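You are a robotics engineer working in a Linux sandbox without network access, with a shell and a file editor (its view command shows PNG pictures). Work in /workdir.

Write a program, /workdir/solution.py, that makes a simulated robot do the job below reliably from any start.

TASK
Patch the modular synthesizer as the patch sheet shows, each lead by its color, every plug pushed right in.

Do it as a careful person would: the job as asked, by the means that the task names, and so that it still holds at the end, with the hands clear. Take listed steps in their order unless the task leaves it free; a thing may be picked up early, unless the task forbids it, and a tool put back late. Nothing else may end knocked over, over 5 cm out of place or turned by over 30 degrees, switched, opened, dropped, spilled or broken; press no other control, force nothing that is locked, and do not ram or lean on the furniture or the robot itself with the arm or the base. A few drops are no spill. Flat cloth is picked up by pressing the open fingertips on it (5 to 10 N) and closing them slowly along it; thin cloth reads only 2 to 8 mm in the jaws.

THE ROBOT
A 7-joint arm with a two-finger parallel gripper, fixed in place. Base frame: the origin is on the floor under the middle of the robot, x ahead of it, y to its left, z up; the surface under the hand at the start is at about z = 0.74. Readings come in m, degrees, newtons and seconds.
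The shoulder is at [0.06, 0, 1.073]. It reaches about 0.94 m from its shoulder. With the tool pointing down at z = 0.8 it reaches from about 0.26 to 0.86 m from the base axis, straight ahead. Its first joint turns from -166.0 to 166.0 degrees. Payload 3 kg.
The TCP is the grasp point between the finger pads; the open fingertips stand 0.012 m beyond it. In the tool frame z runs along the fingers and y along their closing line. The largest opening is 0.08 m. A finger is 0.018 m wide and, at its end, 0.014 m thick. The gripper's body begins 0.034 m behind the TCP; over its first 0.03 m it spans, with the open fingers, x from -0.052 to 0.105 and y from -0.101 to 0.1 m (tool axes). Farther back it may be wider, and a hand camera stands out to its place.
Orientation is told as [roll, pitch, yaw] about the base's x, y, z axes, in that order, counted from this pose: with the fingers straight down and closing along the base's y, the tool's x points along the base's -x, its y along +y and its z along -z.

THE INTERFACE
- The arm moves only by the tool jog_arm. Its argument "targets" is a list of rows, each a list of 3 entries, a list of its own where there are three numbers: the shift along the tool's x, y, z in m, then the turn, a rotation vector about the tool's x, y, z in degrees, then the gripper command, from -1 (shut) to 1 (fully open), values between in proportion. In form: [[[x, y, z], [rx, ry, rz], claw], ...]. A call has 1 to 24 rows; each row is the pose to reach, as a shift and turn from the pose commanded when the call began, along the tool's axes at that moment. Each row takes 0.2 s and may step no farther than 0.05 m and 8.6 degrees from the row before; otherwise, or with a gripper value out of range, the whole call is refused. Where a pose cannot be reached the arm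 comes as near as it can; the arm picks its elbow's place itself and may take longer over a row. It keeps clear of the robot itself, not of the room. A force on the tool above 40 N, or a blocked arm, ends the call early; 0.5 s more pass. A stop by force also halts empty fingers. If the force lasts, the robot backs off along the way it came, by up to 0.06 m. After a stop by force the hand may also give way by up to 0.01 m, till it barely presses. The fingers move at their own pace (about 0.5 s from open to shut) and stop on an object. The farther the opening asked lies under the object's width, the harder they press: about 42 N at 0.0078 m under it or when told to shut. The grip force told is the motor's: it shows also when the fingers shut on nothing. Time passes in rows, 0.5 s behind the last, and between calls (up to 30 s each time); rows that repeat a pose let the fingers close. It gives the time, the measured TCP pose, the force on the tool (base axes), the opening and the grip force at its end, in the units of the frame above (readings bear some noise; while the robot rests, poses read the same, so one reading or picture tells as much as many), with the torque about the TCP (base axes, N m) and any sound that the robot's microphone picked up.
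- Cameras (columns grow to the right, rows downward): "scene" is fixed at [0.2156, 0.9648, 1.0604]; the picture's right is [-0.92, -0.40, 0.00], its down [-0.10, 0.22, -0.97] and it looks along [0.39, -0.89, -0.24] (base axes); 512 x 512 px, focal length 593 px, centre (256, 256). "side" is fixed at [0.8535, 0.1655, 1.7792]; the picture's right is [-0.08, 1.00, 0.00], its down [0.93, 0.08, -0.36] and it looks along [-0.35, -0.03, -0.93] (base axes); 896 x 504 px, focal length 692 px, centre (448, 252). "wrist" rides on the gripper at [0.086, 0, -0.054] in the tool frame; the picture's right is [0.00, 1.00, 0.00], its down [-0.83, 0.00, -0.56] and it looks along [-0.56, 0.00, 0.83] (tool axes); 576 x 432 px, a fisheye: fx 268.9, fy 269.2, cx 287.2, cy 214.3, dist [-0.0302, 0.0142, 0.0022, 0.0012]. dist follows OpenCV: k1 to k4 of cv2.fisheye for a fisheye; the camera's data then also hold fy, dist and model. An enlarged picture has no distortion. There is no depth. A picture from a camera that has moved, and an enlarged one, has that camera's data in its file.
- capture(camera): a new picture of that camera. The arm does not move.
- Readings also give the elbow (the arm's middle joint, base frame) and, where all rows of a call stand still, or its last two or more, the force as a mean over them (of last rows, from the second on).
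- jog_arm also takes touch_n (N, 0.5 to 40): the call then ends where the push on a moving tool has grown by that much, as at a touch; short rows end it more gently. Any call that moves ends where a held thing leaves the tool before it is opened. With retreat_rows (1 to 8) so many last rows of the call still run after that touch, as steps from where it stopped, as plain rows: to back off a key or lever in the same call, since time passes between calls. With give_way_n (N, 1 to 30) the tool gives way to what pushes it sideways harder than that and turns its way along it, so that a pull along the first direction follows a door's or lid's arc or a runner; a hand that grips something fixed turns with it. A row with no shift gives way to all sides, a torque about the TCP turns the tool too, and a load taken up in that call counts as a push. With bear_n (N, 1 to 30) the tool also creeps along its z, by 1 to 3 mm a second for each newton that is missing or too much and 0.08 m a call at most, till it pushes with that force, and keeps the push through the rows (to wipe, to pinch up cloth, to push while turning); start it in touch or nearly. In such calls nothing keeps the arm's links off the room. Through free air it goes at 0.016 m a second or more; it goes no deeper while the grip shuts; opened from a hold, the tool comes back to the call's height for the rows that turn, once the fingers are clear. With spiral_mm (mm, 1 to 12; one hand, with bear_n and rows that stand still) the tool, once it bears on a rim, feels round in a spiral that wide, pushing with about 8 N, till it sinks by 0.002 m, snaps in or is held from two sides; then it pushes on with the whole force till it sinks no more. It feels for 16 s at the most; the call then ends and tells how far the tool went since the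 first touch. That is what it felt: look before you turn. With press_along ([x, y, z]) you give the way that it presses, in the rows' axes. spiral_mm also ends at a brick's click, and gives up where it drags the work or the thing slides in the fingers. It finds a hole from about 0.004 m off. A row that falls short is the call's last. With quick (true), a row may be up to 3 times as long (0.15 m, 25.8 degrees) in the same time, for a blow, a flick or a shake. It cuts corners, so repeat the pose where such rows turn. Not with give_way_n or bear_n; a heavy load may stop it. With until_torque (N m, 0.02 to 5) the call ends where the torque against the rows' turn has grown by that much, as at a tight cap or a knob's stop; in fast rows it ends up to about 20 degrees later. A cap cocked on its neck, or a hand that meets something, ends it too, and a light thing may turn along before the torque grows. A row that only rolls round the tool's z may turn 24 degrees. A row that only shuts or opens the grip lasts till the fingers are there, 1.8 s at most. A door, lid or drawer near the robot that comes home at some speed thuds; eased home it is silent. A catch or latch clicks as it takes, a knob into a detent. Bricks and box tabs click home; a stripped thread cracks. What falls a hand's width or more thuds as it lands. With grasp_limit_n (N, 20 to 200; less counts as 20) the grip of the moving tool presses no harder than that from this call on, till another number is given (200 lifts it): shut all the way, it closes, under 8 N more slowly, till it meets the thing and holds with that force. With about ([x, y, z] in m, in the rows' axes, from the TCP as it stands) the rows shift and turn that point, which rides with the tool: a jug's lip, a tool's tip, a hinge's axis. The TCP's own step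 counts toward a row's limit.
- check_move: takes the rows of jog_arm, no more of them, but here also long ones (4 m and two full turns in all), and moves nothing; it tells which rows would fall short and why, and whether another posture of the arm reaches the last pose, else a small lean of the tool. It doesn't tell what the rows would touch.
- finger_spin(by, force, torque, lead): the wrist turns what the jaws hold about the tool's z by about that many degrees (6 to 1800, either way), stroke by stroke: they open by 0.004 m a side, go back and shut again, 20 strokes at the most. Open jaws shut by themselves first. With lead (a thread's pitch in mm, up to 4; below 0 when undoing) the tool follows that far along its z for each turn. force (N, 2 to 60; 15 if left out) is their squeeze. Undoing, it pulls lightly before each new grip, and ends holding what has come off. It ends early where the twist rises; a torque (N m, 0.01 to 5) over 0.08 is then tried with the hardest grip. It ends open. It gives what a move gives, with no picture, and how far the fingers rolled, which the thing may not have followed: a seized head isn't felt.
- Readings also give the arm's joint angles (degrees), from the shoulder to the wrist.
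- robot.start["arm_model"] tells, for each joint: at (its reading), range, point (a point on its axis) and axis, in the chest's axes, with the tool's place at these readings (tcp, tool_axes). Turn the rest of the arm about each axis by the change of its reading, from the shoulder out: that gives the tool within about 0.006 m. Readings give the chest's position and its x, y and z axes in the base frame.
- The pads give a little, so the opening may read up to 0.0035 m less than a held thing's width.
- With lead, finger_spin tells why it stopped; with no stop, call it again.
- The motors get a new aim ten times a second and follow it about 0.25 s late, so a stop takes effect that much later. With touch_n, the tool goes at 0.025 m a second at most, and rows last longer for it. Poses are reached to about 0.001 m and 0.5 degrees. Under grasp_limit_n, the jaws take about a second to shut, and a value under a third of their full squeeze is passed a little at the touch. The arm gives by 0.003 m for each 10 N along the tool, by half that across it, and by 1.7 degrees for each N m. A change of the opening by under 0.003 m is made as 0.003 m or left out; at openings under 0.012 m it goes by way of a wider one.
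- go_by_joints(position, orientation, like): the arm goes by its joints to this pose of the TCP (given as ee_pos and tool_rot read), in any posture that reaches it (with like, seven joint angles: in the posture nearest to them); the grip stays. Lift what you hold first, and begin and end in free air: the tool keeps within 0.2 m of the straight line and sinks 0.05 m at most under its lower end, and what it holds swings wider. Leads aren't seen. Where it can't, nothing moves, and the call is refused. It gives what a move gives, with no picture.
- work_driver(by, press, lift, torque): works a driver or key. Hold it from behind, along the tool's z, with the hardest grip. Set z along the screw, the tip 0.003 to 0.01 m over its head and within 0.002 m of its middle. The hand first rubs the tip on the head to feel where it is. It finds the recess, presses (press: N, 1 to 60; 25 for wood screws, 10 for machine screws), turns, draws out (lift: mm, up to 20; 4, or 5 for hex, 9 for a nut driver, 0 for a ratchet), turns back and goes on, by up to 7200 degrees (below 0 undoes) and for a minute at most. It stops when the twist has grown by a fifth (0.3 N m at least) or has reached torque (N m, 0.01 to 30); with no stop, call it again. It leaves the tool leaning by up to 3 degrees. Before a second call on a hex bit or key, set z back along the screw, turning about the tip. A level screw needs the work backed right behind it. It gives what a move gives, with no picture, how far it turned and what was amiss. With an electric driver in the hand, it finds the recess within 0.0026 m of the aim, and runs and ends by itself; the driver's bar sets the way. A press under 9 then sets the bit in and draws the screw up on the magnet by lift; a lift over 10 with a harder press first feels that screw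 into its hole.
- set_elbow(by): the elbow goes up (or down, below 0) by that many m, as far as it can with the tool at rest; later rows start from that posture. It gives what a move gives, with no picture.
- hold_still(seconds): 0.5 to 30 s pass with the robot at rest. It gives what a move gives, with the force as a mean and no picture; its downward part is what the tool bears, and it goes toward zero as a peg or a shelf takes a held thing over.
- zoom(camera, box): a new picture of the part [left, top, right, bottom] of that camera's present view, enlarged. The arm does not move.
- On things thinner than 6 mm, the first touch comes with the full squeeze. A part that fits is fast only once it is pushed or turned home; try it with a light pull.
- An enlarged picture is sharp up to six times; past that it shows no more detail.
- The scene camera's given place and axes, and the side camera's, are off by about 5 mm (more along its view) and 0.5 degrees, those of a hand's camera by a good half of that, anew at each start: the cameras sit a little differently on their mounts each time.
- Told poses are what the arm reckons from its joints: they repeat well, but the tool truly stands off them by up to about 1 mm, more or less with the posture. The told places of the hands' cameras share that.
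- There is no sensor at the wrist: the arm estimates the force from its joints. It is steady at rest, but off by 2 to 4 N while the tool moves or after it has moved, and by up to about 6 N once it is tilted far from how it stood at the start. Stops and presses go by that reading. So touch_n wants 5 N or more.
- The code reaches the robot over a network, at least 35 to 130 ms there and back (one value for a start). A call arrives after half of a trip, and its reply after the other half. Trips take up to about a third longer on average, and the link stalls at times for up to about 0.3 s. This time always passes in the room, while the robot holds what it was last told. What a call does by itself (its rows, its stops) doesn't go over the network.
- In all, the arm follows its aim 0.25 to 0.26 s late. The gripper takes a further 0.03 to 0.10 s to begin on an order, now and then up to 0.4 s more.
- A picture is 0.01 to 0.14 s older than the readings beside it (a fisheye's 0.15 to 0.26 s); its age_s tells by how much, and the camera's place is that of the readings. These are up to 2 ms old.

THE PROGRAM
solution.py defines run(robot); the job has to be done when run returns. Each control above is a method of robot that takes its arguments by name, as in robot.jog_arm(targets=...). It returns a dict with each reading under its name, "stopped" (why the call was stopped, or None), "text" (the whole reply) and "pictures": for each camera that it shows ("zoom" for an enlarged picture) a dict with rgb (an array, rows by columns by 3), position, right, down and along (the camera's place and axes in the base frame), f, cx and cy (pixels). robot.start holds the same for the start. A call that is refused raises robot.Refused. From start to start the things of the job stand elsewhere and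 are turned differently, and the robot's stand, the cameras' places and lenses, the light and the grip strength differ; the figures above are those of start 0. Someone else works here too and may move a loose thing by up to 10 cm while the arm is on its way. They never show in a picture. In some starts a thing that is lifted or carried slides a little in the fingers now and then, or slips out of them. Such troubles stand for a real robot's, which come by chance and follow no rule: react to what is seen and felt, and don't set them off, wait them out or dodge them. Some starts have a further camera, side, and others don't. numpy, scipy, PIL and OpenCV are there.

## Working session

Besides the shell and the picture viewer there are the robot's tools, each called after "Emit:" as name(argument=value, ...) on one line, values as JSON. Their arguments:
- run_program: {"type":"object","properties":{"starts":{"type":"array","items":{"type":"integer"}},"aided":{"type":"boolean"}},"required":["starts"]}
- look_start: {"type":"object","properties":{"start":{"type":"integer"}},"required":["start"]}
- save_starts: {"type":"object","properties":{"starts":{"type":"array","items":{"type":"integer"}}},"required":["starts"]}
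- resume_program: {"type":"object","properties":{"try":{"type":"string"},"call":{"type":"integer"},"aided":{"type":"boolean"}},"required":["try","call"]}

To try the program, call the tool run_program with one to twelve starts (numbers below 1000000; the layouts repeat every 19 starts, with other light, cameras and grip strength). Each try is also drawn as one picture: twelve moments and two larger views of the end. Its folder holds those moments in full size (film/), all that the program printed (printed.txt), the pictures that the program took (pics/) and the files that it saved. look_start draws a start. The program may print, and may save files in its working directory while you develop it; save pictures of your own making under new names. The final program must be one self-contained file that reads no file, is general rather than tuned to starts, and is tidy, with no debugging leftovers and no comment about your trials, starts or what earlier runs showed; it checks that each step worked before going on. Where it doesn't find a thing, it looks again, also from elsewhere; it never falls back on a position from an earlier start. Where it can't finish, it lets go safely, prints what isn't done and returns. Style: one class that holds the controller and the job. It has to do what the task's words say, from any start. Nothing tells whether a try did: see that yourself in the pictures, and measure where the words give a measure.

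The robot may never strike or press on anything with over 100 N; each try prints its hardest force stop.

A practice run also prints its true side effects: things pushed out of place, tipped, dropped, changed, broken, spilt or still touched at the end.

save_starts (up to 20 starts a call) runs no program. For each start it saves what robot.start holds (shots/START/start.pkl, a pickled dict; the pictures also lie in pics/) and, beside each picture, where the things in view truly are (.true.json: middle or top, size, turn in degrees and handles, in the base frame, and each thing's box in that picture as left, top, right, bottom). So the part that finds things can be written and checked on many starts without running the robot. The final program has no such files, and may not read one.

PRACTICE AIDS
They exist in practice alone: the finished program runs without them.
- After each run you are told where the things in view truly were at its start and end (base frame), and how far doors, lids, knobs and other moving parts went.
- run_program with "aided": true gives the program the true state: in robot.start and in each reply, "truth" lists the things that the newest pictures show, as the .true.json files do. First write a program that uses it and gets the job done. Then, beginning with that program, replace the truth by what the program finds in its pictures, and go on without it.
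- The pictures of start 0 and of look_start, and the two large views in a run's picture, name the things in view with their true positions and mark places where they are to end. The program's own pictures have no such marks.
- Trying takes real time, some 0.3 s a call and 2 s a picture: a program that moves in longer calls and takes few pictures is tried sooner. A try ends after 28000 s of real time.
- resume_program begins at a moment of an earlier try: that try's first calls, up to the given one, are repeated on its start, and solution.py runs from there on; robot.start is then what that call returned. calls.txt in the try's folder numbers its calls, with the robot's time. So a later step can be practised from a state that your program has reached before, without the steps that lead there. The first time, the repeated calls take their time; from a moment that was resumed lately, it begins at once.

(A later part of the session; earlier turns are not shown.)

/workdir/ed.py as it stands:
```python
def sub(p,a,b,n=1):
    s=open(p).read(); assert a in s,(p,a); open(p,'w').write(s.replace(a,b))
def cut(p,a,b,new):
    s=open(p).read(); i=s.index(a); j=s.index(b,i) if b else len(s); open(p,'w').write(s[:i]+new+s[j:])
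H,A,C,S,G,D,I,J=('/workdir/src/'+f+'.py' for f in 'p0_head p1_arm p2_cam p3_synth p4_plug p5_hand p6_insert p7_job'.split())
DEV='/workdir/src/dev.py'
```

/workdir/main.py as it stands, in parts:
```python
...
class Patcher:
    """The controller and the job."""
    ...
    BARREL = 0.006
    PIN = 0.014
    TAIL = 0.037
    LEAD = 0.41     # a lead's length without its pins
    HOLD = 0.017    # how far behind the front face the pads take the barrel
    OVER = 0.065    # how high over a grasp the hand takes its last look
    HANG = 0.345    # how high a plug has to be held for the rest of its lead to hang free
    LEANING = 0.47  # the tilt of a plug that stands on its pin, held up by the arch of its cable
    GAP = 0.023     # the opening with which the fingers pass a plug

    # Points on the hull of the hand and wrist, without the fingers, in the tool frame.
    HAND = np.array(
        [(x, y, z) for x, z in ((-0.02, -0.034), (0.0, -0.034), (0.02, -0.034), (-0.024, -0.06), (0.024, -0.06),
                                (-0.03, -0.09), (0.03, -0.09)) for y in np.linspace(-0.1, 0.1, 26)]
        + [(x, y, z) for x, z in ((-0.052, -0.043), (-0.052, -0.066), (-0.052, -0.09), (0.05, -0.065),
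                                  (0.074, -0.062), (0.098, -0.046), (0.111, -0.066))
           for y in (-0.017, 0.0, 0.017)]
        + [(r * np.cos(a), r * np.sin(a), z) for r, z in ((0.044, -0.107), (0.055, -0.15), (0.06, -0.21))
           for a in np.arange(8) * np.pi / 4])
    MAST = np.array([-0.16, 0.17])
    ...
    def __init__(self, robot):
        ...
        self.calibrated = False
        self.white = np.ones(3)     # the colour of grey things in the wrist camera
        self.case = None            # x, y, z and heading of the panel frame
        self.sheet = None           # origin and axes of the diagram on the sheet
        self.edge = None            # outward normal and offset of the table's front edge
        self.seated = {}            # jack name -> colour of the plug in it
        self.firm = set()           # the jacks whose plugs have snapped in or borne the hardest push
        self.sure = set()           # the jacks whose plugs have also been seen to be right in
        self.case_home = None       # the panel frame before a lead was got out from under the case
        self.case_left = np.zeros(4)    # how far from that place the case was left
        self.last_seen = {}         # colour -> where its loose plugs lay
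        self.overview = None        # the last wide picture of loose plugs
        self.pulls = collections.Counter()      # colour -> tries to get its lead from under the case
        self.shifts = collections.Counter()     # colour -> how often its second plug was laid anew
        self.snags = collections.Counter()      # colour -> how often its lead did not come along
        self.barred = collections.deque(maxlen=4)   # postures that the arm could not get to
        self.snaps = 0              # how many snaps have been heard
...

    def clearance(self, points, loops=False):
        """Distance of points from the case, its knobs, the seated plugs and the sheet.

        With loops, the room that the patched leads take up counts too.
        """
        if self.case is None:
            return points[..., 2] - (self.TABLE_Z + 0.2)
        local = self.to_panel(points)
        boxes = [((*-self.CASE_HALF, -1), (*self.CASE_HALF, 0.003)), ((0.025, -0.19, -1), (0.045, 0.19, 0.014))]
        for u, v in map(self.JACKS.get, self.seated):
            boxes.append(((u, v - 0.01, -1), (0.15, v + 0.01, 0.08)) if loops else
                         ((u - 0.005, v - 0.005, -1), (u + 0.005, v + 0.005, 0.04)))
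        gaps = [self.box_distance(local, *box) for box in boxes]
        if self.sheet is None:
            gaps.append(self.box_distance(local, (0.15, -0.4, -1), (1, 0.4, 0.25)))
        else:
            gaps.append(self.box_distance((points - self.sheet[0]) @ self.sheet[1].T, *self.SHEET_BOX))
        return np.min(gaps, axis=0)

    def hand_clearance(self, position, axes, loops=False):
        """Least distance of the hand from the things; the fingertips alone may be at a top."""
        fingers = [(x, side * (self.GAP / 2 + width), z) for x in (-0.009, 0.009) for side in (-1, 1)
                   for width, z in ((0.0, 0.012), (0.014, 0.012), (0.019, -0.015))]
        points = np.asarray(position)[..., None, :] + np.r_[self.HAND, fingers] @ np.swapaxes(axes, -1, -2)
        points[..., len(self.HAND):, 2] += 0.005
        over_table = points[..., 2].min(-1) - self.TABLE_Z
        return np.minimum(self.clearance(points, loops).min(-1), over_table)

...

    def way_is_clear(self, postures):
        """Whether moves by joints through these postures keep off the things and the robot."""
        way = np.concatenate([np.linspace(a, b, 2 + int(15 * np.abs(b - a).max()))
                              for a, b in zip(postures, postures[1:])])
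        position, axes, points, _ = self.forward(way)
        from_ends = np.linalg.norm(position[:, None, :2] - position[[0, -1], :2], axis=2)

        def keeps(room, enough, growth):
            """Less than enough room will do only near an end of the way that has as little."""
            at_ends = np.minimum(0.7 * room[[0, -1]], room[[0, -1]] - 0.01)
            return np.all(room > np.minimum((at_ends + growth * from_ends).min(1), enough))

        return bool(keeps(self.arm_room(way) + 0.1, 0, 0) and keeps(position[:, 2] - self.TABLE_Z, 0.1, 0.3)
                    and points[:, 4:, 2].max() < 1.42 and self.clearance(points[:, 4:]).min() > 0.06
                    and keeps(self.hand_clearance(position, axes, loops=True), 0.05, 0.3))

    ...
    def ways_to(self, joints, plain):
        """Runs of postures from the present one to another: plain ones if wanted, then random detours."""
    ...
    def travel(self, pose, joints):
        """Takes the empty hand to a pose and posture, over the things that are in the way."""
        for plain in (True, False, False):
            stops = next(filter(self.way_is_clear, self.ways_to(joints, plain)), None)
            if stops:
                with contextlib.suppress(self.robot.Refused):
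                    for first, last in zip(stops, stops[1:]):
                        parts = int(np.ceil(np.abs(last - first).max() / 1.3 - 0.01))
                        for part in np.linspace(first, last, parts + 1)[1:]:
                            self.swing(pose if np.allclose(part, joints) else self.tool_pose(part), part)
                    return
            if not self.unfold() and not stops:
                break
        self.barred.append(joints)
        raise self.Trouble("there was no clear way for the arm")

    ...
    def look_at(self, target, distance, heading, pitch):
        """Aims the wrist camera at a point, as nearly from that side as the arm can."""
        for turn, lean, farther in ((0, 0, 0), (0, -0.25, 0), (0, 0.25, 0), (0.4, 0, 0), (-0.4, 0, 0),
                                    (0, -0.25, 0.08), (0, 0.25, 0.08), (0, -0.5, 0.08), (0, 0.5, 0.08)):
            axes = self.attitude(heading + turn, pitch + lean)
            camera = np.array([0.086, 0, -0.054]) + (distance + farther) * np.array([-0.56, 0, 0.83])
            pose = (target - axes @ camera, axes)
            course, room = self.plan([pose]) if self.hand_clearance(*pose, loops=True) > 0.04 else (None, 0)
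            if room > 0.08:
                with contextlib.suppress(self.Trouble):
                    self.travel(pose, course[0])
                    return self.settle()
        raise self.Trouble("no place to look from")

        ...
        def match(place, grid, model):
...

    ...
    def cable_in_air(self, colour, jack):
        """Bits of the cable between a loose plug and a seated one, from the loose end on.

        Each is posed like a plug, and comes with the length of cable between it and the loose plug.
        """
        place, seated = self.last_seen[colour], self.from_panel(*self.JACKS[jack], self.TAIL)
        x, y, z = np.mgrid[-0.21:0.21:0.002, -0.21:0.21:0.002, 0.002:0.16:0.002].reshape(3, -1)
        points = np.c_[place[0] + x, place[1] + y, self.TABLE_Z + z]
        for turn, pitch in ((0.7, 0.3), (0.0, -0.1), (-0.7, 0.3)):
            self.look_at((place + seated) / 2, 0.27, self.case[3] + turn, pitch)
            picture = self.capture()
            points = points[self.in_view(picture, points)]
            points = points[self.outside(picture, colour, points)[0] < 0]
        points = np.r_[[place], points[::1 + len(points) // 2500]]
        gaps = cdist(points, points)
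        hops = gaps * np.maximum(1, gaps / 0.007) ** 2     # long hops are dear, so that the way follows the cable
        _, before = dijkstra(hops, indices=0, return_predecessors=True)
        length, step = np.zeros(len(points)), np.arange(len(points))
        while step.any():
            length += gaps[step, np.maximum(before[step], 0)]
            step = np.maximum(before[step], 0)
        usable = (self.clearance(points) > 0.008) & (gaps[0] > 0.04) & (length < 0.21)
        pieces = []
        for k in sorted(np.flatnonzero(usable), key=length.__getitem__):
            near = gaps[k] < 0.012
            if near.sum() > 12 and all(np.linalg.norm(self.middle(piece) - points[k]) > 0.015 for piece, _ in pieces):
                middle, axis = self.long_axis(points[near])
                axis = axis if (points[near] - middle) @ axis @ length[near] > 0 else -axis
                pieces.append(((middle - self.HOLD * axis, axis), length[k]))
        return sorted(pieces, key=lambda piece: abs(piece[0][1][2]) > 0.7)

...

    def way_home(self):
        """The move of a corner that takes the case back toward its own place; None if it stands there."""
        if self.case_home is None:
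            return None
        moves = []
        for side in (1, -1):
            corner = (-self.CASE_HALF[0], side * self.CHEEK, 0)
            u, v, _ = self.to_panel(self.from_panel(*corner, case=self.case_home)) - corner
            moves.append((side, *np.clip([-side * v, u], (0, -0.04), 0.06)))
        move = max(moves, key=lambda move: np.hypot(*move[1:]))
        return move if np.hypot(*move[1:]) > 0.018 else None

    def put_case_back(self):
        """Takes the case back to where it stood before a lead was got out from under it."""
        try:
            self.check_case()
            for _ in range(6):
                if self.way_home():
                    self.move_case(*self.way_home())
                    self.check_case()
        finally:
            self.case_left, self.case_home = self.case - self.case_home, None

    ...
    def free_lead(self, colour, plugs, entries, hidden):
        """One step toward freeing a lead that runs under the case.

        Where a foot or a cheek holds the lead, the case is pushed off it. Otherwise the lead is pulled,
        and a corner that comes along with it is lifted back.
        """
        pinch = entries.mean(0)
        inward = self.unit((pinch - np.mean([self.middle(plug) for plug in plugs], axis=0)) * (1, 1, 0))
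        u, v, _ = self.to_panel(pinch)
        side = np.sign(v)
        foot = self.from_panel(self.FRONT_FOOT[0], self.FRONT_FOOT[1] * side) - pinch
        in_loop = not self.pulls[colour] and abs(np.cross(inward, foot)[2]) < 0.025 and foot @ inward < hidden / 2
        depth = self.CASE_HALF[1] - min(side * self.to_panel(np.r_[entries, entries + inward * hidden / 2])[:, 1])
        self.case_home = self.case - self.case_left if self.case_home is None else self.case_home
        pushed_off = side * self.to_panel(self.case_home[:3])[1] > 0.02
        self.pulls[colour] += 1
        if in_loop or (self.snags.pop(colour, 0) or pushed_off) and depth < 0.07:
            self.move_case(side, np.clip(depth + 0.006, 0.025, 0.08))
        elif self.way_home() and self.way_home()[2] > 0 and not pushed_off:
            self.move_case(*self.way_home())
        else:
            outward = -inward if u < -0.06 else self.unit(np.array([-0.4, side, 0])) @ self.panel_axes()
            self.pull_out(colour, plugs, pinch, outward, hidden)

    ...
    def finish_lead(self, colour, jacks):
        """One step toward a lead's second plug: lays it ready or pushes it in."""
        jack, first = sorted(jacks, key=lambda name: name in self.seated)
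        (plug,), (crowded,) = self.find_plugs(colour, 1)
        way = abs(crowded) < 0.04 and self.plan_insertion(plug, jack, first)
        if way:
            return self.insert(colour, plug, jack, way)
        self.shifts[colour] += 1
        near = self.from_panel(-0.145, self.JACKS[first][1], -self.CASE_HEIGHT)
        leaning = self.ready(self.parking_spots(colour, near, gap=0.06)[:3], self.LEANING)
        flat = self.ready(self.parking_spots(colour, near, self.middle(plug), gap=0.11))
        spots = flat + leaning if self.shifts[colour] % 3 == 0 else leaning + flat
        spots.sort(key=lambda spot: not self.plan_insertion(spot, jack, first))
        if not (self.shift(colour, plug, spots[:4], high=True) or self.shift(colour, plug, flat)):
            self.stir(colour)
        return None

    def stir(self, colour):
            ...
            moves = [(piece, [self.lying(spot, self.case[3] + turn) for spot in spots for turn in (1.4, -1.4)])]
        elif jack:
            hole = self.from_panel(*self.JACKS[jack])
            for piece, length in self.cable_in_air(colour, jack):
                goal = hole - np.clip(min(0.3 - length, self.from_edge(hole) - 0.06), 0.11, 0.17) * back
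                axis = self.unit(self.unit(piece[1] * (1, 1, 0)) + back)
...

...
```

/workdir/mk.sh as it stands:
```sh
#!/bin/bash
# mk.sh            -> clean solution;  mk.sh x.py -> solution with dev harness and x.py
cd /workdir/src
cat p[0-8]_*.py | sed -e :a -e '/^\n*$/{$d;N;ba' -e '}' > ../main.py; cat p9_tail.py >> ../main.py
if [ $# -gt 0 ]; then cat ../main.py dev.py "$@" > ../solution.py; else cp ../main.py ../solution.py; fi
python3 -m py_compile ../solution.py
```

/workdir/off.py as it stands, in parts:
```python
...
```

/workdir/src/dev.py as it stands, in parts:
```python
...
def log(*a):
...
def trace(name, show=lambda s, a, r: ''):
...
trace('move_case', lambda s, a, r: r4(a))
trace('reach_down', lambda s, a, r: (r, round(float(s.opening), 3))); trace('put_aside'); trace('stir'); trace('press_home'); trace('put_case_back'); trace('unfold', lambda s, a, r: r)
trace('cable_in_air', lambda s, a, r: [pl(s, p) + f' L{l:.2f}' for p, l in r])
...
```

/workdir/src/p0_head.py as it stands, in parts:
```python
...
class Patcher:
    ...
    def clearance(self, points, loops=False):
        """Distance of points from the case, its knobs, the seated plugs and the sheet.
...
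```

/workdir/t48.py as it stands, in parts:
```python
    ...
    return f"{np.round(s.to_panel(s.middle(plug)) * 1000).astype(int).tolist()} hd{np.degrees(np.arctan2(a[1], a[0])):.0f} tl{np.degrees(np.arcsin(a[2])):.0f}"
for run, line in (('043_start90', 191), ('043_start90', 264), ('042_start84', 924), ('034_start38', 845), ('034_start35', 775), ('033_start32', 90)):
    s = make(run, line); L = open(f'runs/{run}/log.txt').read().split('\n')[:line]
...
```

```bash
cd /workdir; cat > e22.py <<'E'
from ed import *
sub(G, "comes with the length of cable between it and the loose plug.", "comes with the least length of cable between it and the seated plug.")
sub(G, "points = np.r_[[place], points[::1 + len(points) // 2500]]", "points = np.r_[[seated], points[::1 + len(points) // 2500]]")
sub(G, "usable = (self.clearance(points) > 0.008) & (gaps[0] > 0.04) & (length < 0.21)", "usable = (self.clearance(points) > 0.008) & (np.linalg.norm(points - place, axis=1) > 0.04) & (length > 0.12)")
sub(G, "for k in sorted(np.flatnonzero(usable), key=length.__getitem__):", "for k in np.flatnonzero(usable)[np.argsort(-length[usable])]:")
sub(G, "@ axis @ length[near] > 0 else", "@ axis @ length[near] < 0 else")
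sub(J, "min(0.3 - length, self", "min(length - 0.01, self")
E
python3 e22.py; ./mk.sh x0.py; sed -i "s/, ('033_start32', 90)//" t48.py; python3 t48.py; sed -n 815,850p runs/034_start38/log.txt | grep -v "plan_" | cut -c1-250
```

```text
043_start90 blue FILTER OUT [-84, -59, -38] [191, 194, 197] 1.1s
    ['[-62, -1, 77] hd-140 tl3 L0.17', '[-71, -11, 71] hd-125 tl-39 L0.15', '[-50, 6, 55] hd-142 tl-63 L0.19', '[-70, -8, 10] hd-110 tl85 L0.18', '[-56, 1, 39] hd-141 tl-55 L0.18', '[-50, 6, 69] hd-153 tl60 L0.18', '[-64, -5, 28] hd35 tl46 L0.17', '[-72, -9, 36] hd-170 tl81 L0.15', '[-74, -14, 56] hd-95 tl62 L0.14', '[-72, -27, 49] hd-50 tl-48 L0.12']
043_start90 blue FILTER OUT [-87, -55, -39] [245, 248, 251] 0.8s
    ['[-69, 1, 83] hd-159 tl35 L0.18', '[-79, -6, 88] hd-140 tl5 L0.17', '[-88, -17, 82] hd-122 tl-34 L0.15', '[-91, -27, 74] hd-94 tl-29 L0.14', '[-89, -39, 65] hd-57 tl-36 L0.12', '[-69, -13, 32] hd-133 tl-77 L0.24', '[-78, -15, -7] hd-159 tl67 L0.22', '[-66, -9, 46] hd59 tl74 L0.22', '[-70, -14, 18] hd165 tl-86 L0.21', '[-82, -17, 6] hd-145 tl75 L0.21', '[-62, -3, 60] hd63 tl54 L0.21', '[-61, 2, 71] hd137 tl77 L0.19', '[-86, -19, 23] hd-142 tl74 L0.19', '[-89, -22, 38] hd-147 tl82 L0.17', '[-91, -22, 55] hd149 tl84 L0.16']
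042_start84 green ENVELOPE GATE [-145, 61, -35] [908, 911, 914] 0.9s
    ['[-38, 131, 55] hd166 tl-43 L0.17', '[-128, 24, -40] hd-23 tl-28 L0.14', '[-119, 21, -40] hd-17 tl38 L0.13', '[-45, 131, 39] hd-165 tl-66 L0.16', '[-36, 135, 10] hd-146 tl82 L0.14', '[-41, 133, 25] hd20 tl-71 L0.14', '[-131, 29, -12] hd-4 tl67 L0.13', '[-127, 25, -26] hd-17 tl48 L0.12']
034_start38 purple ENVELOPE OUT [-145, -88, -28] [854, 857, 860] 0.7s
    []
034_start35 red FILTER IN [-158, -44, -41] [718, 721, 724] 0.7s
    ['[-136, -77, -38] hd-46 tl13 L0.30', '[-126, -87, -37] hd-42 tl7 L0.29', '[-116, -96, -35] hd-41 tl10 L0.27', '[-104, -107, -31] hd-44 tl14 L0.26', '[-98, -113, -22] hd-47 tl13 L0.24', '[-89, -123, -20] hd-51 tl21 L0.23', '[-83, -132, -10] hd-53 tl32 L0.22', '[-69, -157, 7] hd-61 tl36 L0.18', '[-49, -142, 54] hd99 tl37 L0.13']
   [768] go_ t1090.0 p[0.4938, 0.0715, 0.9176] r[-1.8, -18.2, 12.5] F[3.8, 1.2, -0.8] op0.0102 q[-93, 49, 94, 152, -84, 45, 53] 
   [769] go_ t1091.7 p[0.549, 0.0816, 0.9671] r[0.3, -45.2, 3.8] F[4.0, 0.3, -0.7] op0.0102 q[-92, 58, 94, 151, -121, 45, 83] 
   [770] go_ t1092.8 p[0.5785, 0.0839, 0.9166] r[0.2, -45.2, 3.9] F[2.9, 0.9, 0.6] op0.0102 q[-82, 62, 83, 145, -130, 47, 86] 
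   [771] go_ t1093.9 p[0.5342, 0.1379, 0.8543] r[0.2, -45.2, 3.9] F[3.8, -0.9, -2.0] op0.0102 q[-73, 65, 76, 149, -141, 56, 98] 
   [773] zoom
sight_hole ('ENVELOPE OUT', [0.1, 0.3, 0.1]) 
   [774] zoom
sight_tip False 
   [775] jog t1098.3 p[0.5343, 0.138, 0.905] r[0.2, -45.2, 3.8] F[5.0, 0.6, -1.7] op0.0102 q[-78, 62, 85, 151, -132, 55, 94] 
   [776] go_ t1099.7 p[0.5787, 0.0842, 0.9167] r[0.2, -45.2, 3.9] F[2.6, 0.6, 0.0] op0.0102 q[-82, 62, 83, 145, -130, 47, 85] 
   [777] go_ t1101.7 p[0.506, 0.1071, 0.9113] r[0.0, -13.6, 3.7] F[2.8, -1.0, 0.5] op0.0102 q[-82, 51, 91, 147, -80, 52, 62] 
   [778] go_ t1103.3 p[0.4323, 0.1294, 0.9062] r[0.1, 17.8, 4.0] F[4.2, 2.2, -0.7] op0.0102 q[-73, 52, 91, 141, -48, 72, 51] 
   [779] go_ t1104.6 p[0.4331, 0.1292, 0.8063] r[0.1, 17.7, 4.0] F[4.9, 1.3, -1.3] op0.0102 q[-62, 53, 72, 140, -57, 61, 53] 
   [780] jog t1105.5 p[0.4317, 0.1296, 0.7828] r[0.1, 17.9, 3.5] F[4.6, -0.7, -1.6] op0.0102 q[-59, 54, 67, 139, -60, 58, 54] 
   [781] jog t1107.3 p[0.4322, 0.1294, 0.768] r[0.1, 17.8, 4.1] F[3.9, 1.0, -1.2] op0.0102 q[-57, 56, 65, 138, -62, 58, 55] 
   [782] jog t1108.7 p[0.4322, 0.1294, 0.7681] r[0.1, 17.8, 4.1] F[3.8, 1.1, -1.2] op0.0234 q[-57, 56, 65, 138, -62, 58, 55] 
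   [783] jog t1109.9 p[0.4326, 0.1289, 0.8327] r[0.0, 17.7, 4.1] F[4.6, 1.6, -4.3] op0.0232 q[-65, 52, 77, 141, -54, 63, 52] 
put_aside  
finish_lead TROUBLE the plug did not find its jack
   [784] jog t1111.2 p[0.4327, 0.1292, 0.8324] r[0.1, 17.8, 4.1] F[4.2, 1.0, -4.1] op0.0232 q[-65, 52, 77, 141, -54, 63, 52] 
   [785] jog t1112.2 p[0.4327, 0.1297, 0.8802] r[0.1, 17.7, 4.1] F[3.7, 1.2, -2.1] op0.0232 q[-70, 50, 86, 141, -49, 68, 50] 
   [786] go_ t1114.8 p[0.4294, 0.1288, 0.9972] r[0.0, 22.9, 3.7] F[2.7, 1.4, -1.8] op0.0232 q[-37, -14, 52, 137, 14, 75, 2] 
   [788] capture
cable_piece None 
   [789] go_ t1118.2 p[0.4839, 0.0685, 0.9763] r[0.0, 17.0, 43.9] F[1.8, 1.4, 0.5] op0.0232 q[-37, -7, 49, 137, -4, 62, -30] 
   [791] capture
   [792] go_ t1122.8 p[0.411, 0.0715, 0.9577] r[0.4, -5.8, 3.5] F[2.6, 0.2, -2.0] op0.0232 q[-54, -64, 70, 159, 67, 68, -38] 
   [794] capture
   [795] go_ t1126.5 p[0.4832, 0.0842, 0.9769] r[0.1, 17.3, -36.2] F[4.1, 2.0, -3.1] op0.0232 q[-60, -13, 66, 137, 26, 65, 25] 
   [797] capture
cable_in_air ['[-112, -18, -19] hd-11 tl18', '[-105, -21, -11] hd-8 tl8', '[-100, -20, -20] hd-12 tl13', '[-92, -24, -7] hd-16 tl22', '[-86, -23, -17] hd-14 tl11', '[-79, -29, 0] hd-29 tl26', '[-68, -35, 5] hd-29 tl20', '[-54, -40, 7] hd-15 tl14', '[
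   [798] jog t1129.5 p[0.4832, 0.0842, 0.9769] r[0.1, 17.3, -36.2] F[4.2, 1.5, -3.3] op0.0502 q[-60, -13, 66, 137, 26, 65, 25] 
   [799] go_ t1131.7 p[0.3828, 0.0681, 0.8658] r[-19.4, 25.4, -15.7] F[4.5, 0.5, -1.2] op0.0502 q[-69, 28, 81, 145, -33, 69, 52] 
   [800] go_ t1133.9 p[0.4706, 0.1347, 0.9201] r[0.0, -18.4, -7.1] F[1.9, -1.0, -0.7] op0.0502 q[-80, 72, 97, 152, -95, 75, 84] 
   [801] go_ t1135.2 p[0.4704, 0.1351, 0.84] r[0.0, -18.4, -7.0] F[4.0, 0.9, -0.6] op0.0502 q[-75, 73, 82, 152, -108, 70, 88] 
```

```bash
cd /workdir; python3 - <<'E'
s=open('t48.py').read()
s=s.replace('''jack = re.findall(r"sight_hole \\('([A-Z ]+)'", '\\n'.join(L))[-1]''','''k = max(i for i, l in enumerate(L) if re.match(r'plug_in .*True', l)); jack = re.findall(r"sight_hole \\('([A-Z ]+)'", '\\n'.join(L[:k]))[-1]''')
open('t48.py','w').write(s)
E
python3 t48.py | tail -6
```

```text
043_start90 blue FILTER OUT [-84, -59, -38] [191, 194, 197] 1.1s
    ['[-62, -1, 77] hd-140 tl3 L0.17', '[-71, -11, 71] hd-125 tl-39 L0.15', '[-50, 6, 55] hd-142 tl-63 L0.19', '[-70, -8, 10] hd-110 tl85 L0.18', '[-56, 1, 39] hd-141 tl-55 L0.18', '[-50, 6, 69] hd-153 tl60 L0.18', '[-64, -5, 28] hd35 tl46 L0.17', '[-72, -9, 36] hd-170 tl81 L0.15', '[-74, -14, 56] hd-95 tl62 L0.14', '[-72, -27, 49] hd-50 tl-48 L0.12']
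043_start90 blue FILTER OUT [-87, -55, -39] [245, 248, 251] 0.8s
    ['[-69, 1, 83] hd-159 tl35 L0.18', '[-79, -6, 88] hd-140 tl5 L0.17', '[-88, -17, 82] hd-122 tl-34 L0.15', '[-91, -27, 74] hd-94 tl-29 L0.14', '[-89, -39, 65] hd-57 tl-36 L0.12', '[-69, -13, 32] hd-133 tl-77 L0.24', '[-78, -15, -7] hd-159 tl67 L0.22', '[-66, -9, 46] hd59 tl74 L0.22', '[-70, -14, 18] hd165 tl-86 L0.21', '[-82, -17, 6] hd-145 tl75 L0.21', '[-62, -3, 60] hd63 tl54 L0.21', '[-61, 2, 71] hd137 tl77 L0.19', '[-86, -19, 23] hd-142 tl74 L0.19', '[-89, -22, 38] hd-147 tl82 L0.17', '[-91, -22, 55] hd149 tl84 L0.16']
042_start84 green SEQUENCER GATE [-145, 61, -35] [908, 911, 914] 1.0s
    ['[-128, 24, -40] hd-23 tl-28 L0.23', '[-119, 21, -40] hd-17 tl38 L0.22', '[-125, 28, -2] hd-25 tl3 L0.21', '[-115, 23, -13] hd-17 tl20 L0.20', '[-103, 19, -11] hd-15 tl34 L0.19', '[-100, 19, 1] hd-4 tl37 L0.18', '[-91, 18, -6] hd11 tl30 L0.18', '[0, 26, 19] hd172 tl-2 L0.17', '[-87, 21, 5] hd12 tl8 L0.17', '[-14, 25, 11] hd176 tl-0 L0.15', '[-74, 23, 7] hd7 tl5 L0.15', '[-25, 26, 14] hd-178 tl-15 L0.14', '[-58, 24, 7] hd5 tl7 L0.14', '[-40, 25, 9] hd-179 tl-8 L0.13', '[-131, 29, -12] hd-4 tl67 L0.22', '[-127, 25, -26] hd-17 tl48 L0.22', '[-116, 21, -26] hd5 tl74 L0.20', '[11, 24, 13] hd169 tl58 L0.18']Traceback (most recent call last):
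  File "/workdir/t48.py", line 26, in <module>
    k = max(i for i, l in enumerate(L) if re.match(r'plug_in .*True', l)); jack = re.findall(r"sight_hole \('([A-Z ]+)'", '\n'.join(L[:k]))[-1]
ValueError: max() iterable argument is empty
```

```bash
cd /workdir; cat > e23.py <<'E'
from ed import *
sub(H, "def clearance(self, points, loops=False):", "def clearance(self, points, loops=0.0):")
sub(H, "With loops, the room that the patched leads take up counts too.", "With loops, the room that the patched leads take up counts too, up to that height.")
sub(H, "(0.15, v + 0.01, 0.08)) if loops", "(0.15, v + 0.01, loops)) if loops")
sub(H, "def hand_clearance(self, position, axes, loops=False):", "def hand_clearance(self, position, axes, loops=0.0):")
sub(H, "    GAP = 0.023     # the opening with which the fingers pass a plug\n", "    GAP = 0.023     # the opening with which the fingers pass a plug\n    LOOP = 0.08     # how high over the panel a patched lead rises when it lies back\n    ARCH = 0.14     # and when it stands up\n")
sub(A, "def way_is_clear(self, postures):", "def way_is_clear(self, postures, loops):")
sub(A, "self.hand_clearance(position, axes, loops=True)", "self.hand_clearance(position, axes, loops)")
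sub(A, "stops = next(filter(self.way_is_clear, self.ways_to(joints, plain)), None)", "stops = next((way for loops in (self.ARCH, self.LOOP) for way in self.ways_to(joints, plain)\n                          if self.way_is_clear(way, loops)), None)")
sub(C, "self.hand_clearance(*pose, loops=True)", "self.hand_clearance(*pose, self.LOOP)")
sub(J, "        self.case_home = self.case - self.case_left if self.case_home is None else self.case_home\n", "        self.note_home()\n")
sub(D, '''    def way_home(self):''', '''    def note_home(self):
        """Notes the case's own place before a step that may move it."""
        if self.case_home is None:
            self.case_home = self.case - self.case_left

    def way_home(self):''')
sub(D, "Takes the case back to where it stood before a lead was got out from under it.", "Takes the case back to where it stood before a lead was got out from under it, or dragged it.")
sub(H, "# the panel frame before a lead was got out from under the case", "# the panel frame before the steps that may have moved the case")
sub(J, '''        jack, first = sorted(jacks, key=lambda name: name in self.seated)
''', '''        if self.way_home():
            return self.put_case_back()
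        jack, first = sorted(jacks, key=lambda name: name in self.seated)
''')
sub(J, '''        elif jack:
            hole = self.from_panel''', '''        elif jack:
            self.note_home()
            hole = self.from_panel''')
sub(DEV, "trace('reach_down'", """_clear = Patcher.way_is_clear
def clear(s, way, loops):
    ok = _clear(s, way, loops)
    if ok and loops < 0.1: log('   [low way]')
    return ok
Patcher.way_is_clear = clear
trace('reach_down'""")
E
python3 e23.py; ./mk.sh x0.py; grep -n "loops=True" src/*.py; awk 'length>120' main.py
```

```text
(no output)
```

Emit:
run_program(starts=[90,81,109,100,128,119])

```text
start 90: the program ran to its end; ended at 1428 s after 991 calls; force stops 2, the hardest at 52 N; side effects: none; picture: runs/044_start90/film.png
truly, at the start (base frame, m): yellow patch lead middle [0.586, 0.302, 0.743]; yellow patch plug middle [0.483, 0.269, 0.746], turned -63.0 degrees; yellow patch plug middle [0.501, 0.236, 0.746], turned -63.0 degrees; green patch lead middle [-0.011, 0.712, 0.743]; green patch plug middle [-0.084, 0.633, 0.746], turned -33.0 degrees; green patch plug middle [-0.052, 0.612, 0.746], turned -33.0 degrees; red patch lead middle [0.405, 0.208, 0.743]; red patch plug middle [0.33, 0.13, 0.746], turned -34.0 degrees; red patch plug middle [0.361, 0.109, 0.746], turned -34.0 degrees; blue patch lead middle [0.069, 0.523, 0.743]; blue patch plug middle [0.06, 0.469, 0.746], turned -68.0 degrees; blue patch plug middle [0.074, 0.434, 0.746], turned -68.0 degrees; purple patch lead middle [0.573, 0.113, 0.743]; purple patch plug middle [0.47, 0.08, 0.746], turned -62.0 degrees; purple patch plug middle [0.488, 0.046, 0.746], turned -62.0 degrees
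truly, at the end (base frame, m): yellow patch lead middle [0.218, 0.555, 0.849]; yellow patch plug middle [0.146, 0.538, 0.798], turned -102.0 degrees; yellow patch plug middle [0.201, 0.486, 0.798], turned -34.0 degrees; green patch lead middle [0.23, 0.481, 0.861]; green patch plug middle [0.146, 0.483, 0.798], turned -115.0 degrees; green patch plug middle [0.228, 0.404, 0.798], turned -44.0 degrees; red patch lead middle [0.313, 0.459, 0.859]; red patch plug middle [0.229, 0.459, 0.798], turned -85.0 degrees; red patch plug middle [0.311, 0.381, 0.798], turned -54.0 degrees; blue patch lead middle [0.302, 0.359, 0.802]; blue patch plug middle [0.338, 0.354, 0.798], turned -40.0 degrees; blue patch plug middle [0.366, 0.328, 0.798], turned 28.0 degrees; purple patch lead middle [0.334, 0.383, 0.859]; purple patch plug middle [0.256, 0.378, 0.798], turned -43.0 degrees; purple patch plug middle [0.338, 0.299, 0.798], turned 15.0 degrees; modular synthesizer middle [0.27, 0.42, 0.77], turned -44.0 degrees
blue lead: there was no clear way for the arm
All leads are patched.

start 81: the program ran to its end; ended at 1140 s after 821 calls; force stops 0; side effects: none; picture: runs/044_start81/film.png
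truly, at the start (base frame, m): yellow patch lead middle [0.466, 0.159, 0.743]; yellow patch plug middle [0.371, 0.107, 0.746], turned -51.0 degrees; yellow patch plug middle [0.395, 0.077, 0.746], turned -51.0 degrees; green patch lead middle [0.107, 0.693, 0.744]; green patch plug middle [0.009, 0.646, 0.746], turned -54.0 degrees; green patch plug middle [0.035, 0.614, 0.746], turned -56.0 degrees; red patch lead middle [0.616, 0.215, 0.743]; red patch plug middle [0.53, 0.15, 0.746], turned -43.0 degrees; red patch plug middle [0.558, 0.124, 0.746], turned -43.0 degrees; blue patch lead middle [0.064, 0.6, 0.743]; blue patch plug middle [-0.016, 0.527, 0.746], turned -37.0 degrees; blue patch plug middle [0.013, 0.503, 0.746], turned -37.0 degrees; purple patch lead middle [0.662, 0.156, 0.743]; purple patch plug middle [0.585, 0.081, 0.746], turned -36.0 degrees; purple patch plug middle [0.615, 0.059, 0.746], turned -36.0 degrees; modular synthesizer middle [0.279, 0.42, 0.77], turned -33.0 degrees
truly, at the end (base frame, m): yellow patch lead middle [0.195, 0.547, 0.841]; yellow patch plug middle [0.135, 0.512, 0.798], turned -30.0 degrees; yellow patch plug middle [0.199, 0.471, 0.798], turned 50.0 degrees; green patch lead middle [0.228, 0.472, 0.862]; green patch plug middle [0.145, 0.458, 0.798], turned -99.0 degrees; green patch plug middle [0.241, 0.396, 0.798], turned -31.0 degrees; red patch lead middle [0.307, 0.47, 0.862]; red patch plug middle [0.231, 0.45, 0.798], turned -32.0 degrees; red patch plug middle [0.326, 0.389, 0.798], turned 7.0 degrees; blue patch lead middle [0.394, 0.413, 0.827]; blue patch plug middle [0.358, 0.368, 0.798], turned -15.0 degrees; blue patch plug middle [0.39, 0.347, 0.798], turned 112.0 degrees; purple patch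 lead middle [0.347, 0.399, 0.854]; purple patch plug middle [0.273, 0.376, 0.798], turned -21.0 degrees; purple patch plug middle [0.368, 0.314, 0.798], turned 16.0 degrees; modular synthesizer middle [0.279, 0.42, 0.77], turned -33.0 degrees
All leads are patched.

start 109: the program ran to its end; ended at 2423 s after 1737 calls; force stops 0; side effects: none; picture: runs/044_start109/film.png
truly, at the start (base frame, m): yellow patch lead middle [0.586, 0.302, 0.743]; yellow patch plug middle [0.483, 0.269, 0.746], turned -63.0 degrees; yellow patch plug middle [0.501, 0.236, 0.746], turned -63.0 degrees; green patch lead middle [-0.011, 0.712, 0.743]; green patch plug middle [-0.084, 0.633, 0.746], turned -33.0 degrees; green patch plug middle [-0.052, 0.612, 0.746], turned -33.0 degrees; red patch lead middle [0.405, 0.208, 0.743]; red patch plug middle [0.33, 0.13, 0.746], turned -34.0 degrees; red patch plug middle [0.361, 0.109, 0.746], turned -34.0 degrees; blue patch lead middle [0.069, 0.523, 0.743]; blue patch plug middle [0.06, 0.469, 0.746], turned -68.0 degrees; blue patch plug middle [0.074, 0.434, 0.746], turned -68.0 degrees; purple patch lead middle [0.573, 0.113, 0.743]; purple patch plug middle [0.47, 0.08, 0.746], turned -62.0 degrees; purple patch plug middle [0.488, 0.046, 0.746], turned -62.0 degrees; modular synthesizer middle [0.274, 0.422, 0.77], turned -45.0 degrees
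truly, at the end (base frame, m): yellow patch lead middle [0.222, 0.558, 0.848]; yellow patch plug middle [0.15, 0.541, 0.798], turned -97.0 degrees; yellow patch plug middle [0.204, 0.488, 0.798], turned -34.0 degrees; green patch lead middle [0.233, 0.483, 0.861]; green patch plug middle [0.149, 0.486, 0.798], turned -117.0 degrees; green patch plug middle [0.23, 0.406, 0.798], turned -44.0 degrees; red patch lead middle [0.315, 0.461, 0.86]; red patch plug middle [0.231, 0.461, 0.798], turned -88.0 degrees; red patch plug middle [0.312, 0.381, 0.798], turned -43.0 degrees; blue patch lead middle [0.3, 0.357, 0.805]; blue patch plug middle [0.34, 0.355, 0.798], turned -43.0 degrees; blue patch plug middle [0.367, 0.328, 0.798], turned 28.0 degrees; purple patch lead middle [0.186, 0.305, 0.763]; purple patch plug middle [0.154, 0.239, 0.632], turned 47.0 degrees; purple patch plug middle [0.257, 0.379, 0.798], turned 47.0 degrees; modular synthesizer middle [0.272, 0.421, 0.77], turned -44.0 degrees
purple lead: the plug did not find its jack
purple lead: the arm could not follow the way
purple lead: the arm could not follow the way
purple lead: no way was found to take its cable
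purple lead: no way was found to take its cable
purple lead: no way was found to take its cable
purple lead: no way was found to take its cable
purple lead: no way was found to take its cable

start 100: the program ran to its end; ended at 1985 s after 1389 calls; force stops 0; side effects: none; picture: runs/044_start100/film.png
truly, at the start (base frame, m): yellow patch lead middle [0.466, 0.159, 0.743]; yellow patch plug middle [0.371, 0.107, 0.746], turned -51.0 degrees; yellow patch plug middle [0.395, 0.077, 0.746], turned -51.0 degrees; green patch lead middle [0.107, 0.693, 0.744]; green patch plug middle [0.009, 0.646, 0.746], turned -54.0 degrees; green patch plug middle [0.035, 0.614, 0.746], turned -56.0 degrees; red patch lead middle [0.616, 0.215, 0.743]; red patch plug middle [0.53, 0.15, 0.746], turned -43.0 degrees; red patch plug middle [0.558, 0.124, 0.746], turned -43.0 degrees; blue patch lead middle [0.064, 0.6, 0.743]; blue patch plug middle [-0.016, 0.527, 0.746], turned -37.0 degrees; blue patch plug middle [0.013, 0.503, 0.746], turned -37.0 degrees; purple patch lead middle [0.662, 0.156, 0.743]; purple patch plug middle [0.585, 0.081, 0.746], turned -36.0 degrees; purple patch plug middle [0.615, 0.059, 0.746], turned -36.0 degrees; modular synthesizer middle [0.279, 0.42, 0.77], turned -33.0 degrees
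truly, at the end (base frame, m): yellow patch lead middle [0.195, 0.547, 0.843]; yellow patch plug middle [0.135, 0.512, 0.798], turned -30.0 degrees; yellow patch plug middle [0.199, 0.471, 0.798], turned 50.0 degrees; green patch lead middle [0.134, 0.433, 0.797]; green patch plug middle [0.145, 0.458, 0.798], turned -32.0 degrees; green patch plug middle [0.043, 0.322, 0.723], turned 134.0 degrees; red patch lead middle [0.307, 0.469, 0.863]; red patch plug middle [0.231, 0.45, 0.798], turned -32.0 degrees; red patch plug middle [0.326, 0.389, 0.798], turned 10.0 degrees; blue patch lead middle [0.4, 0.402, 0.819]; blue patch plug middle [0.358, 0.368, 0.798], turned -22.0 degrees; blue patch plug middle [0.39, 0.347, 0.798], turned 127.0 degrees; purple patch lead middle [0.342, 0.387, 0.864]; purple patch plug middle [0.273, 0.376, 0.798], turned 69.0 degrees; purple patch plug middle [0.369, 0.314, 0.798], turned 64.0 degrees; modular synthesizer middle [0.279, 0.42, 0.77], turned -33.0 degrees
green lead: no loose plug was found
green lead: the plug was no longer where it had been
green lead: no way was found to take its cable
green lead: no loose plug was found
green lead: no loose plug was found
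green lead: no way was found to take its cable
purple lead: the arm could not follow the way
green lead: the plug was no longer where it had been

start 128: the program ran to its end; ended at 1457 s after 1028 calls; force stops 0; side effects: none; picture: runs/044_start128/film.png
truly, at the start (base frame, m): yellow patch lead middle [0.586, 0.302, 0.743]; yellow patch plug middle [0.483, 0.269, 0.746], turned -62.0 degrees; yellow patch plug middle [0.501, 0.236, 0.746], turned -62.0 degrees; green patch lead middle [-0.011, 0.712, 0.743]; green patch plug middle [-0.084, 0.632, 0.746], turned -33.0 degrees; green patch plug middle [-0.052, 0.612, 0.746], turned -33.0 degrees; red patch lead middle [0.405, 0.208, 0.743]; red patch plug middle [0.33, 0.131, 0.746], turned -34.0 degrees; red patch plug middle [0.361, 0.109, 0.746], turned -34.0 degrees; blue patch lead middle [0.069, 0.523, 0.743]; blue patch plug middle [0.06, 0.469, 0.746], turned -68.0 degrees; blue patch plug middle [0.074, 0.434, 0.746], turned -68.0 degrees; purple patch lead middle [0.573, 0.114, 0.743]; purple patch plug middle [0.47, 0.08, 0.746], turned -62.0 degrees; purple patch plug middle [0.488, 0.046, 0.746], turned -62.0 degrees
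truly, at the end (base frame, m): yellow patch lead middle [0.226, 0.559, 0.846]; yellow patch plug middle [0.154, 0.543, 0.798], turned -107.0 degrees; yellow patch plug middle [0.207, 0.489, 0.798], turned -35.0 degrees; green patch lead middle [0.237, 0.483, 0.859]; green patch plug middle [0.152, 0.488, 0.798], turned -134.0 degrees; green patch plug middle [0.232, 0.407, 0.798], turned -34.0 degrees; red patch lead middle [0.32, 0.461, 0.852]; red patch plug middle [0.234, 0.462, 0.798], turned -116.0 degrees; red patch plug middle [0.314, 0.382, 0.798], turned -45.0 degrees; blue patch lead middle [0.304, 0.361, 0.805]; blue patch plug middle [0.341, 0.355, 0.798], turned -43.0 degrees; blue patch plug middle [0.368, 0.328, 0.798], turned 32.0 degrees; purple patch lead middle [0.336, 0.387, 0.851]; purple patch plug middle [0.259, 0.38, 0.798], turned -44.0 degrees; purple patch plug middle [0.34, 0.3, 0.798], turned 47.0 degrees; modular synthesizer middle [0.274, 0.422, 0.77], turned -45.0 degrees
blue lead: there was no clear way for the arm
All leads are patched.

start 119: the program ran to its end; ended at 1140 s after 829 calls; force stops 0; side effects: none; picture: runs/044_start119/film.png
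truly, at the start (base frame, m): yellow patch lead middle [0.466, 0.159, 0.743]; yellow patch plug middle [0.371, 0.107, 0.746], turned -51.0 degrees; yellow patch plug middle [0.395, 0.077, 0.746], turned -51.0 degrees; green patch lead middle [0.107, 0.693, 0.744]; green patch plug middle [0.009, 0.646, 0.746], turned -54.0 degrees; green patch plug middle [0.035, 0.614, 0.746], turned -56.0 degrees; red patch lead middle [0.616, 0.215, 0.743]; red patch plug middle [0.53, 0.15, 0.746], turned -43.0 degrees; red patch plug middle [0.558, 0.124, 0.746], turned -43.0 degrees; blue patch lead middle [0.064, 0.6, 0.743]; blue patch plug middle [-0.016, 0.527, 0.746], turned -37.0 degrees; blue patch plug middle [0.013, 0.503, 0.746], turned -37.0 degrees; purple patch lead middle [0.662, 0.156, 0.743]; purple patch plug middle [0.585, 0.081, 0.746], turned -36.0 degrees; purple patch plug middle [0.615, 0.059, 0.746], turned -36.0 degrees
truly, at the end (base frame, m): yellow patch lead middle [0.194, 0.547, 0.841]; yellow patch plug middle [0.134, 0.512, 0.798], turned -30.0 degrees; yellow patch plug middle [0.198, 0.471, 0.798], turned 56.0 degrees; green patch lead middle [0.218, 0.481, 0.857]; green patch plug middle [0.144, 0.458, 0.798], turned -32.0 degrees; green patch plug middle [0.24, 0.397, 0.798], turned 23.0 degrees; red patch lead middle [0.308, 0.471, 0.858]; red patch plug middle [0.23, 0.451, 0.798], turned -33.0 degrees; red patch plug middle [0.326, 0.389, 0.798], turned 10.0 degrees; blue patch lead middle [0.394, 0.414, 0.826]; blue patch plug middle [0.358, 0.368, 0.798], turned -19.0 degrees; blue patch plug middle [0.39, 0.348, 0.797], turned 99.0 degrees; purple patch lead middle [0.347, 0.399, 0.853]; purple patch plug middle [0.272, 0.376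, 0.798], turned -20.0 degrees; purple patch plug middle [0.368, 0.314, 0.798], turned 17.0 degrees; modular synthesizer middle [0.278, 0.42, 0.77], turned -33.0 degrees
All leads are patched.
```

```bash
cd /workdir; grep -n -v '^   \[' runs/044_start109/log.txt | cut -c1-200 | awk -F: '{print}' | grep -n "" | sed 's/^[0-9]*://' | awk '/purple/{f=1} f' | grep -v "fit_either" | head -90
```

```text
786:find_plugs ('purple', ['[-99, -382, -40] hd-17 tl0 cr0.00 ', '[-110, -418, -40] hd-17 tl0 cr0.00 ']) 
787:caught_at None 
788:plan_insertion ('[-99, -382, -40] hd-17 tl0', 'ENVELOPE OUT', True) 
795:reach_down (True, 0.023) 
798:take ('purple', [0, 44, -17], '[-99, -382, -41] hd-17 tl0', '') 
814:sight_hole ('ENVELOPE OUT', [-0.2, 0.7, -0.1]) 
816:sight_tip True 
881:feel_for (False, [-1, -45, 1]) 
882:plug_in (False, False) 
893:put_aside  
894:begin_lead TROUBLE the plug did not find its jack
924:find_plugs ('purple', ['[-163, 225, -36] hd-0 tl14 cr0.00 ', '[-124, 38, -34] hd61 tl19 cr0.00 ']) 
925:caught_at ([-0.076, 0.126, -0.041], [0.065, 0.201], 0.205) 
926:plan_shift ('[-124, 38, -34] hd61 tl19', '->', '[-153, 302, -41] hd-0 tl0', [-0.15, 0.09, 0.03], True) 
935:reach_down (True, 0.023) 
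938:take ('purple', [-8, -19, 61], '[-124, 37, -35] hd61 tl20', '') cpu5
952:begin_lead ========== cpu8
968:find_plugs ('purple', ['[-154, 303, -35] hd2 tl19 cr-0.21 ']) 
969:caught_at None 
970:plan_insertion ('[-152, 387, -41] hd-0 tl0', 'AMPLIFIER LEVEL', True) 
971:plan_shift ('[-154, 303, -35] hd2 tl19', '->', '[-152, 387, -41] hd-0 tl0', False, True) 
977:reach_down (True, 0.023) 
980:take ('purple', [0, -19, 2], '[-154, 304, -35] hd2 tl19', '') 
987:begin_lead ========== cpu3
1001:find_plugs ('purple', ['[-156, 379, -39] hd3 tl5 cr-0.21 ']) 
1002:caught_at None 
1003:plan_insertion ('[-147, 467, -41] hd-0 tl0', 'AMPLIFIER LEVEL', True) 
1004:plan_shift ('[-156, 379, -39] hd3 tl5', '->', '[-147, 467, -41] hd-0 tl0', False, True) 
1010:reach_down (True, 0.023) 
1014:take ('purple', [0, -5, 3], '[-157, 377, -41] hd9 tl0', '') 
1021:begin_lead ========== cpu3
1035:find_plugs ('purple', ['[-149, 462, -40] hd0 tl0 cr-0.21 ']) 
1036:caught_at None 
1037:plan_insertion ('[-92, 445, -41] hd-0 tl0', 'AMPLIFIER LEVEL', False) 
1038:plan_insertion ('[-151, 522, -41] hd-0 tl0', 'AMPLIFIER LEVEL', False) 
1039:plan_insertion ('[-122, 407, -41] hd-0 tl0', 'AMPLIFIER LEVEL', True) 
1040:plan_shift ('[-149, 462, -40] hd0 tl0', '->', '[-122, 407, -41] hd-0 tl0', False, True) 
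1046:reach_down (True, 0.023) 
1050:take ('purple', [0, 0, 0], '[-150, 459, -41] hd5 tl0', '') 
1057:begin_lead ========== cpu7
1071:find_plugs ('purple', ['[-120, 410, -40] hd-18 tl0 cr-0.17 ']) 
1072:caught_at None 
1073:plan_insertion ('[-126, 471, -41] hd-0 tl0', 'AMPLIFIER LEVEL', True) 
1074:plan_shift ('[-120, 410, -40] hd-18 tl0', '->', '[-126, 471, -41] hd-0 tl0', False, True) 
1080:reach_down (True, 0.023) 
1084:take ('purple', [0, 0, -18], '[-117, 409, -41] hd-17 tl0', '') 
1091:begin_lead ========== cpu3
1105:find_plugs ('purple', ['[-125, 467, -40] hd-6 tl0 cr-0.21 ']) 
1106:caught_at None 
1107:plan_insertion ('[-71, 433, -41] hd-0 tl0', 'AMPLIFIER LEVEL', False) 
1108:plan_insertion ('[-151, 522, -41] hd-0 tl0', 'AMPLIFIER LEVEL', False) 
1109:plan_insertion ('[-113, 407, -41] hd-0 tl0', 'AMPLIFIER LEVEL', True) 
1110:plan_shift ('[-125, 467, -40] hd-6 tl0', '->', '[-113, 407, -41] hd-0 tl0', False, True) 
1116:reach_down (True, 0.023) 
1120:take ('purple', [0, 0, -6], '[-122, 466, -41] hd-3 tl0', '') 
1127:begin_lead ========== cpu7
1145:find_plugs ('purple', ['[-115, 410, -40] hd-17 tl1 cr-0.02 ']) 
1146:caught_at None 
1147:plan_insertion ('[-115, 410, -40] hd-17 tl1', 'AMPLIFIER LEVEL', True) 
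1153:reach_down (True, 0.023) 
1156:take ('purple', [0, 44, -17], '[-115, 410, -41] hd-17 tl0', '') 
1172:begin_lead TROUBLE the arm could not follow the way
1193:caught_at None 
1194:cable_piece [-193, 418, -41] hd1 tl0 
1195:plan_shift ('[-193, 418, -41] hd1 tl0', '->', '[-92, 420, -41] hd80 tl0', 'high', True) 
1200:reach_down (True, 0.023) 
1202:take (None, [0, 0, 1], '[-193, 418, -41] hd1 tl0', '') 
1214:stir  
1228:find_plugs ('purple', ['[-102, 459, -40] hd-4 tl1 cr-0.04 ']) 
1229:caught_at None 
1230:plan_insertion ('[-102, 459, -40] hd-4 tl1', 'AMPLIFIER LEVEL', True) 
1236:reach_down (True, 0.023) 
1239:take ('purple', [0, 44, -4], '[-102, 459, -41] hd-4 tl0', '') 
1256:begin_lead TROUBLE the arm could not follow the way
1300:find_plugs ('purple', ['[-105, 469, -38] hd-28 tl7 cr0.00 ', '[-151, 413, -40] hd-148 tl0 cr0.00 ']) 
1301:caught_at None 
1302:plan_insertion ('[-105, 469, -38] hd-28 tl7', 'ENVELOPE OUT', True) 
1311:reach_down (True, 0.023) 
1314:take ('purple', [0, 38, -28], '[-105, 469, -38] hd-28 tl7', '') 
1332:sight_hole ('ENVELOPE OUT', [-0.4, 0.7, -0.2]) 
1334:sight_tip True 
1338:feel_for (True, [0, -45, 0]) 
1343:push True 
1344:plug_in (np.True_, True) 
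1348:begin_lead ========== cpu4
1352:unfold True 
1476:find_plugs ('purple', ['[188, 253, -36] hd56 tl-49 cr0.00 ']) cpu9
1477:plan_insertion ('[188, 253, -36] hd56 tl-49', 'AMPLIFIER LEVEL', False) 
1478:plan_insertion ('[-147, -21, -31] hd-0 tl27', 'AMPLIFIER LEVEL', True) 
1479:plan_insertion ('[-134, 17, -31] hd-0 tl27', 'AMPLIFIER LEVEL', True) 
```

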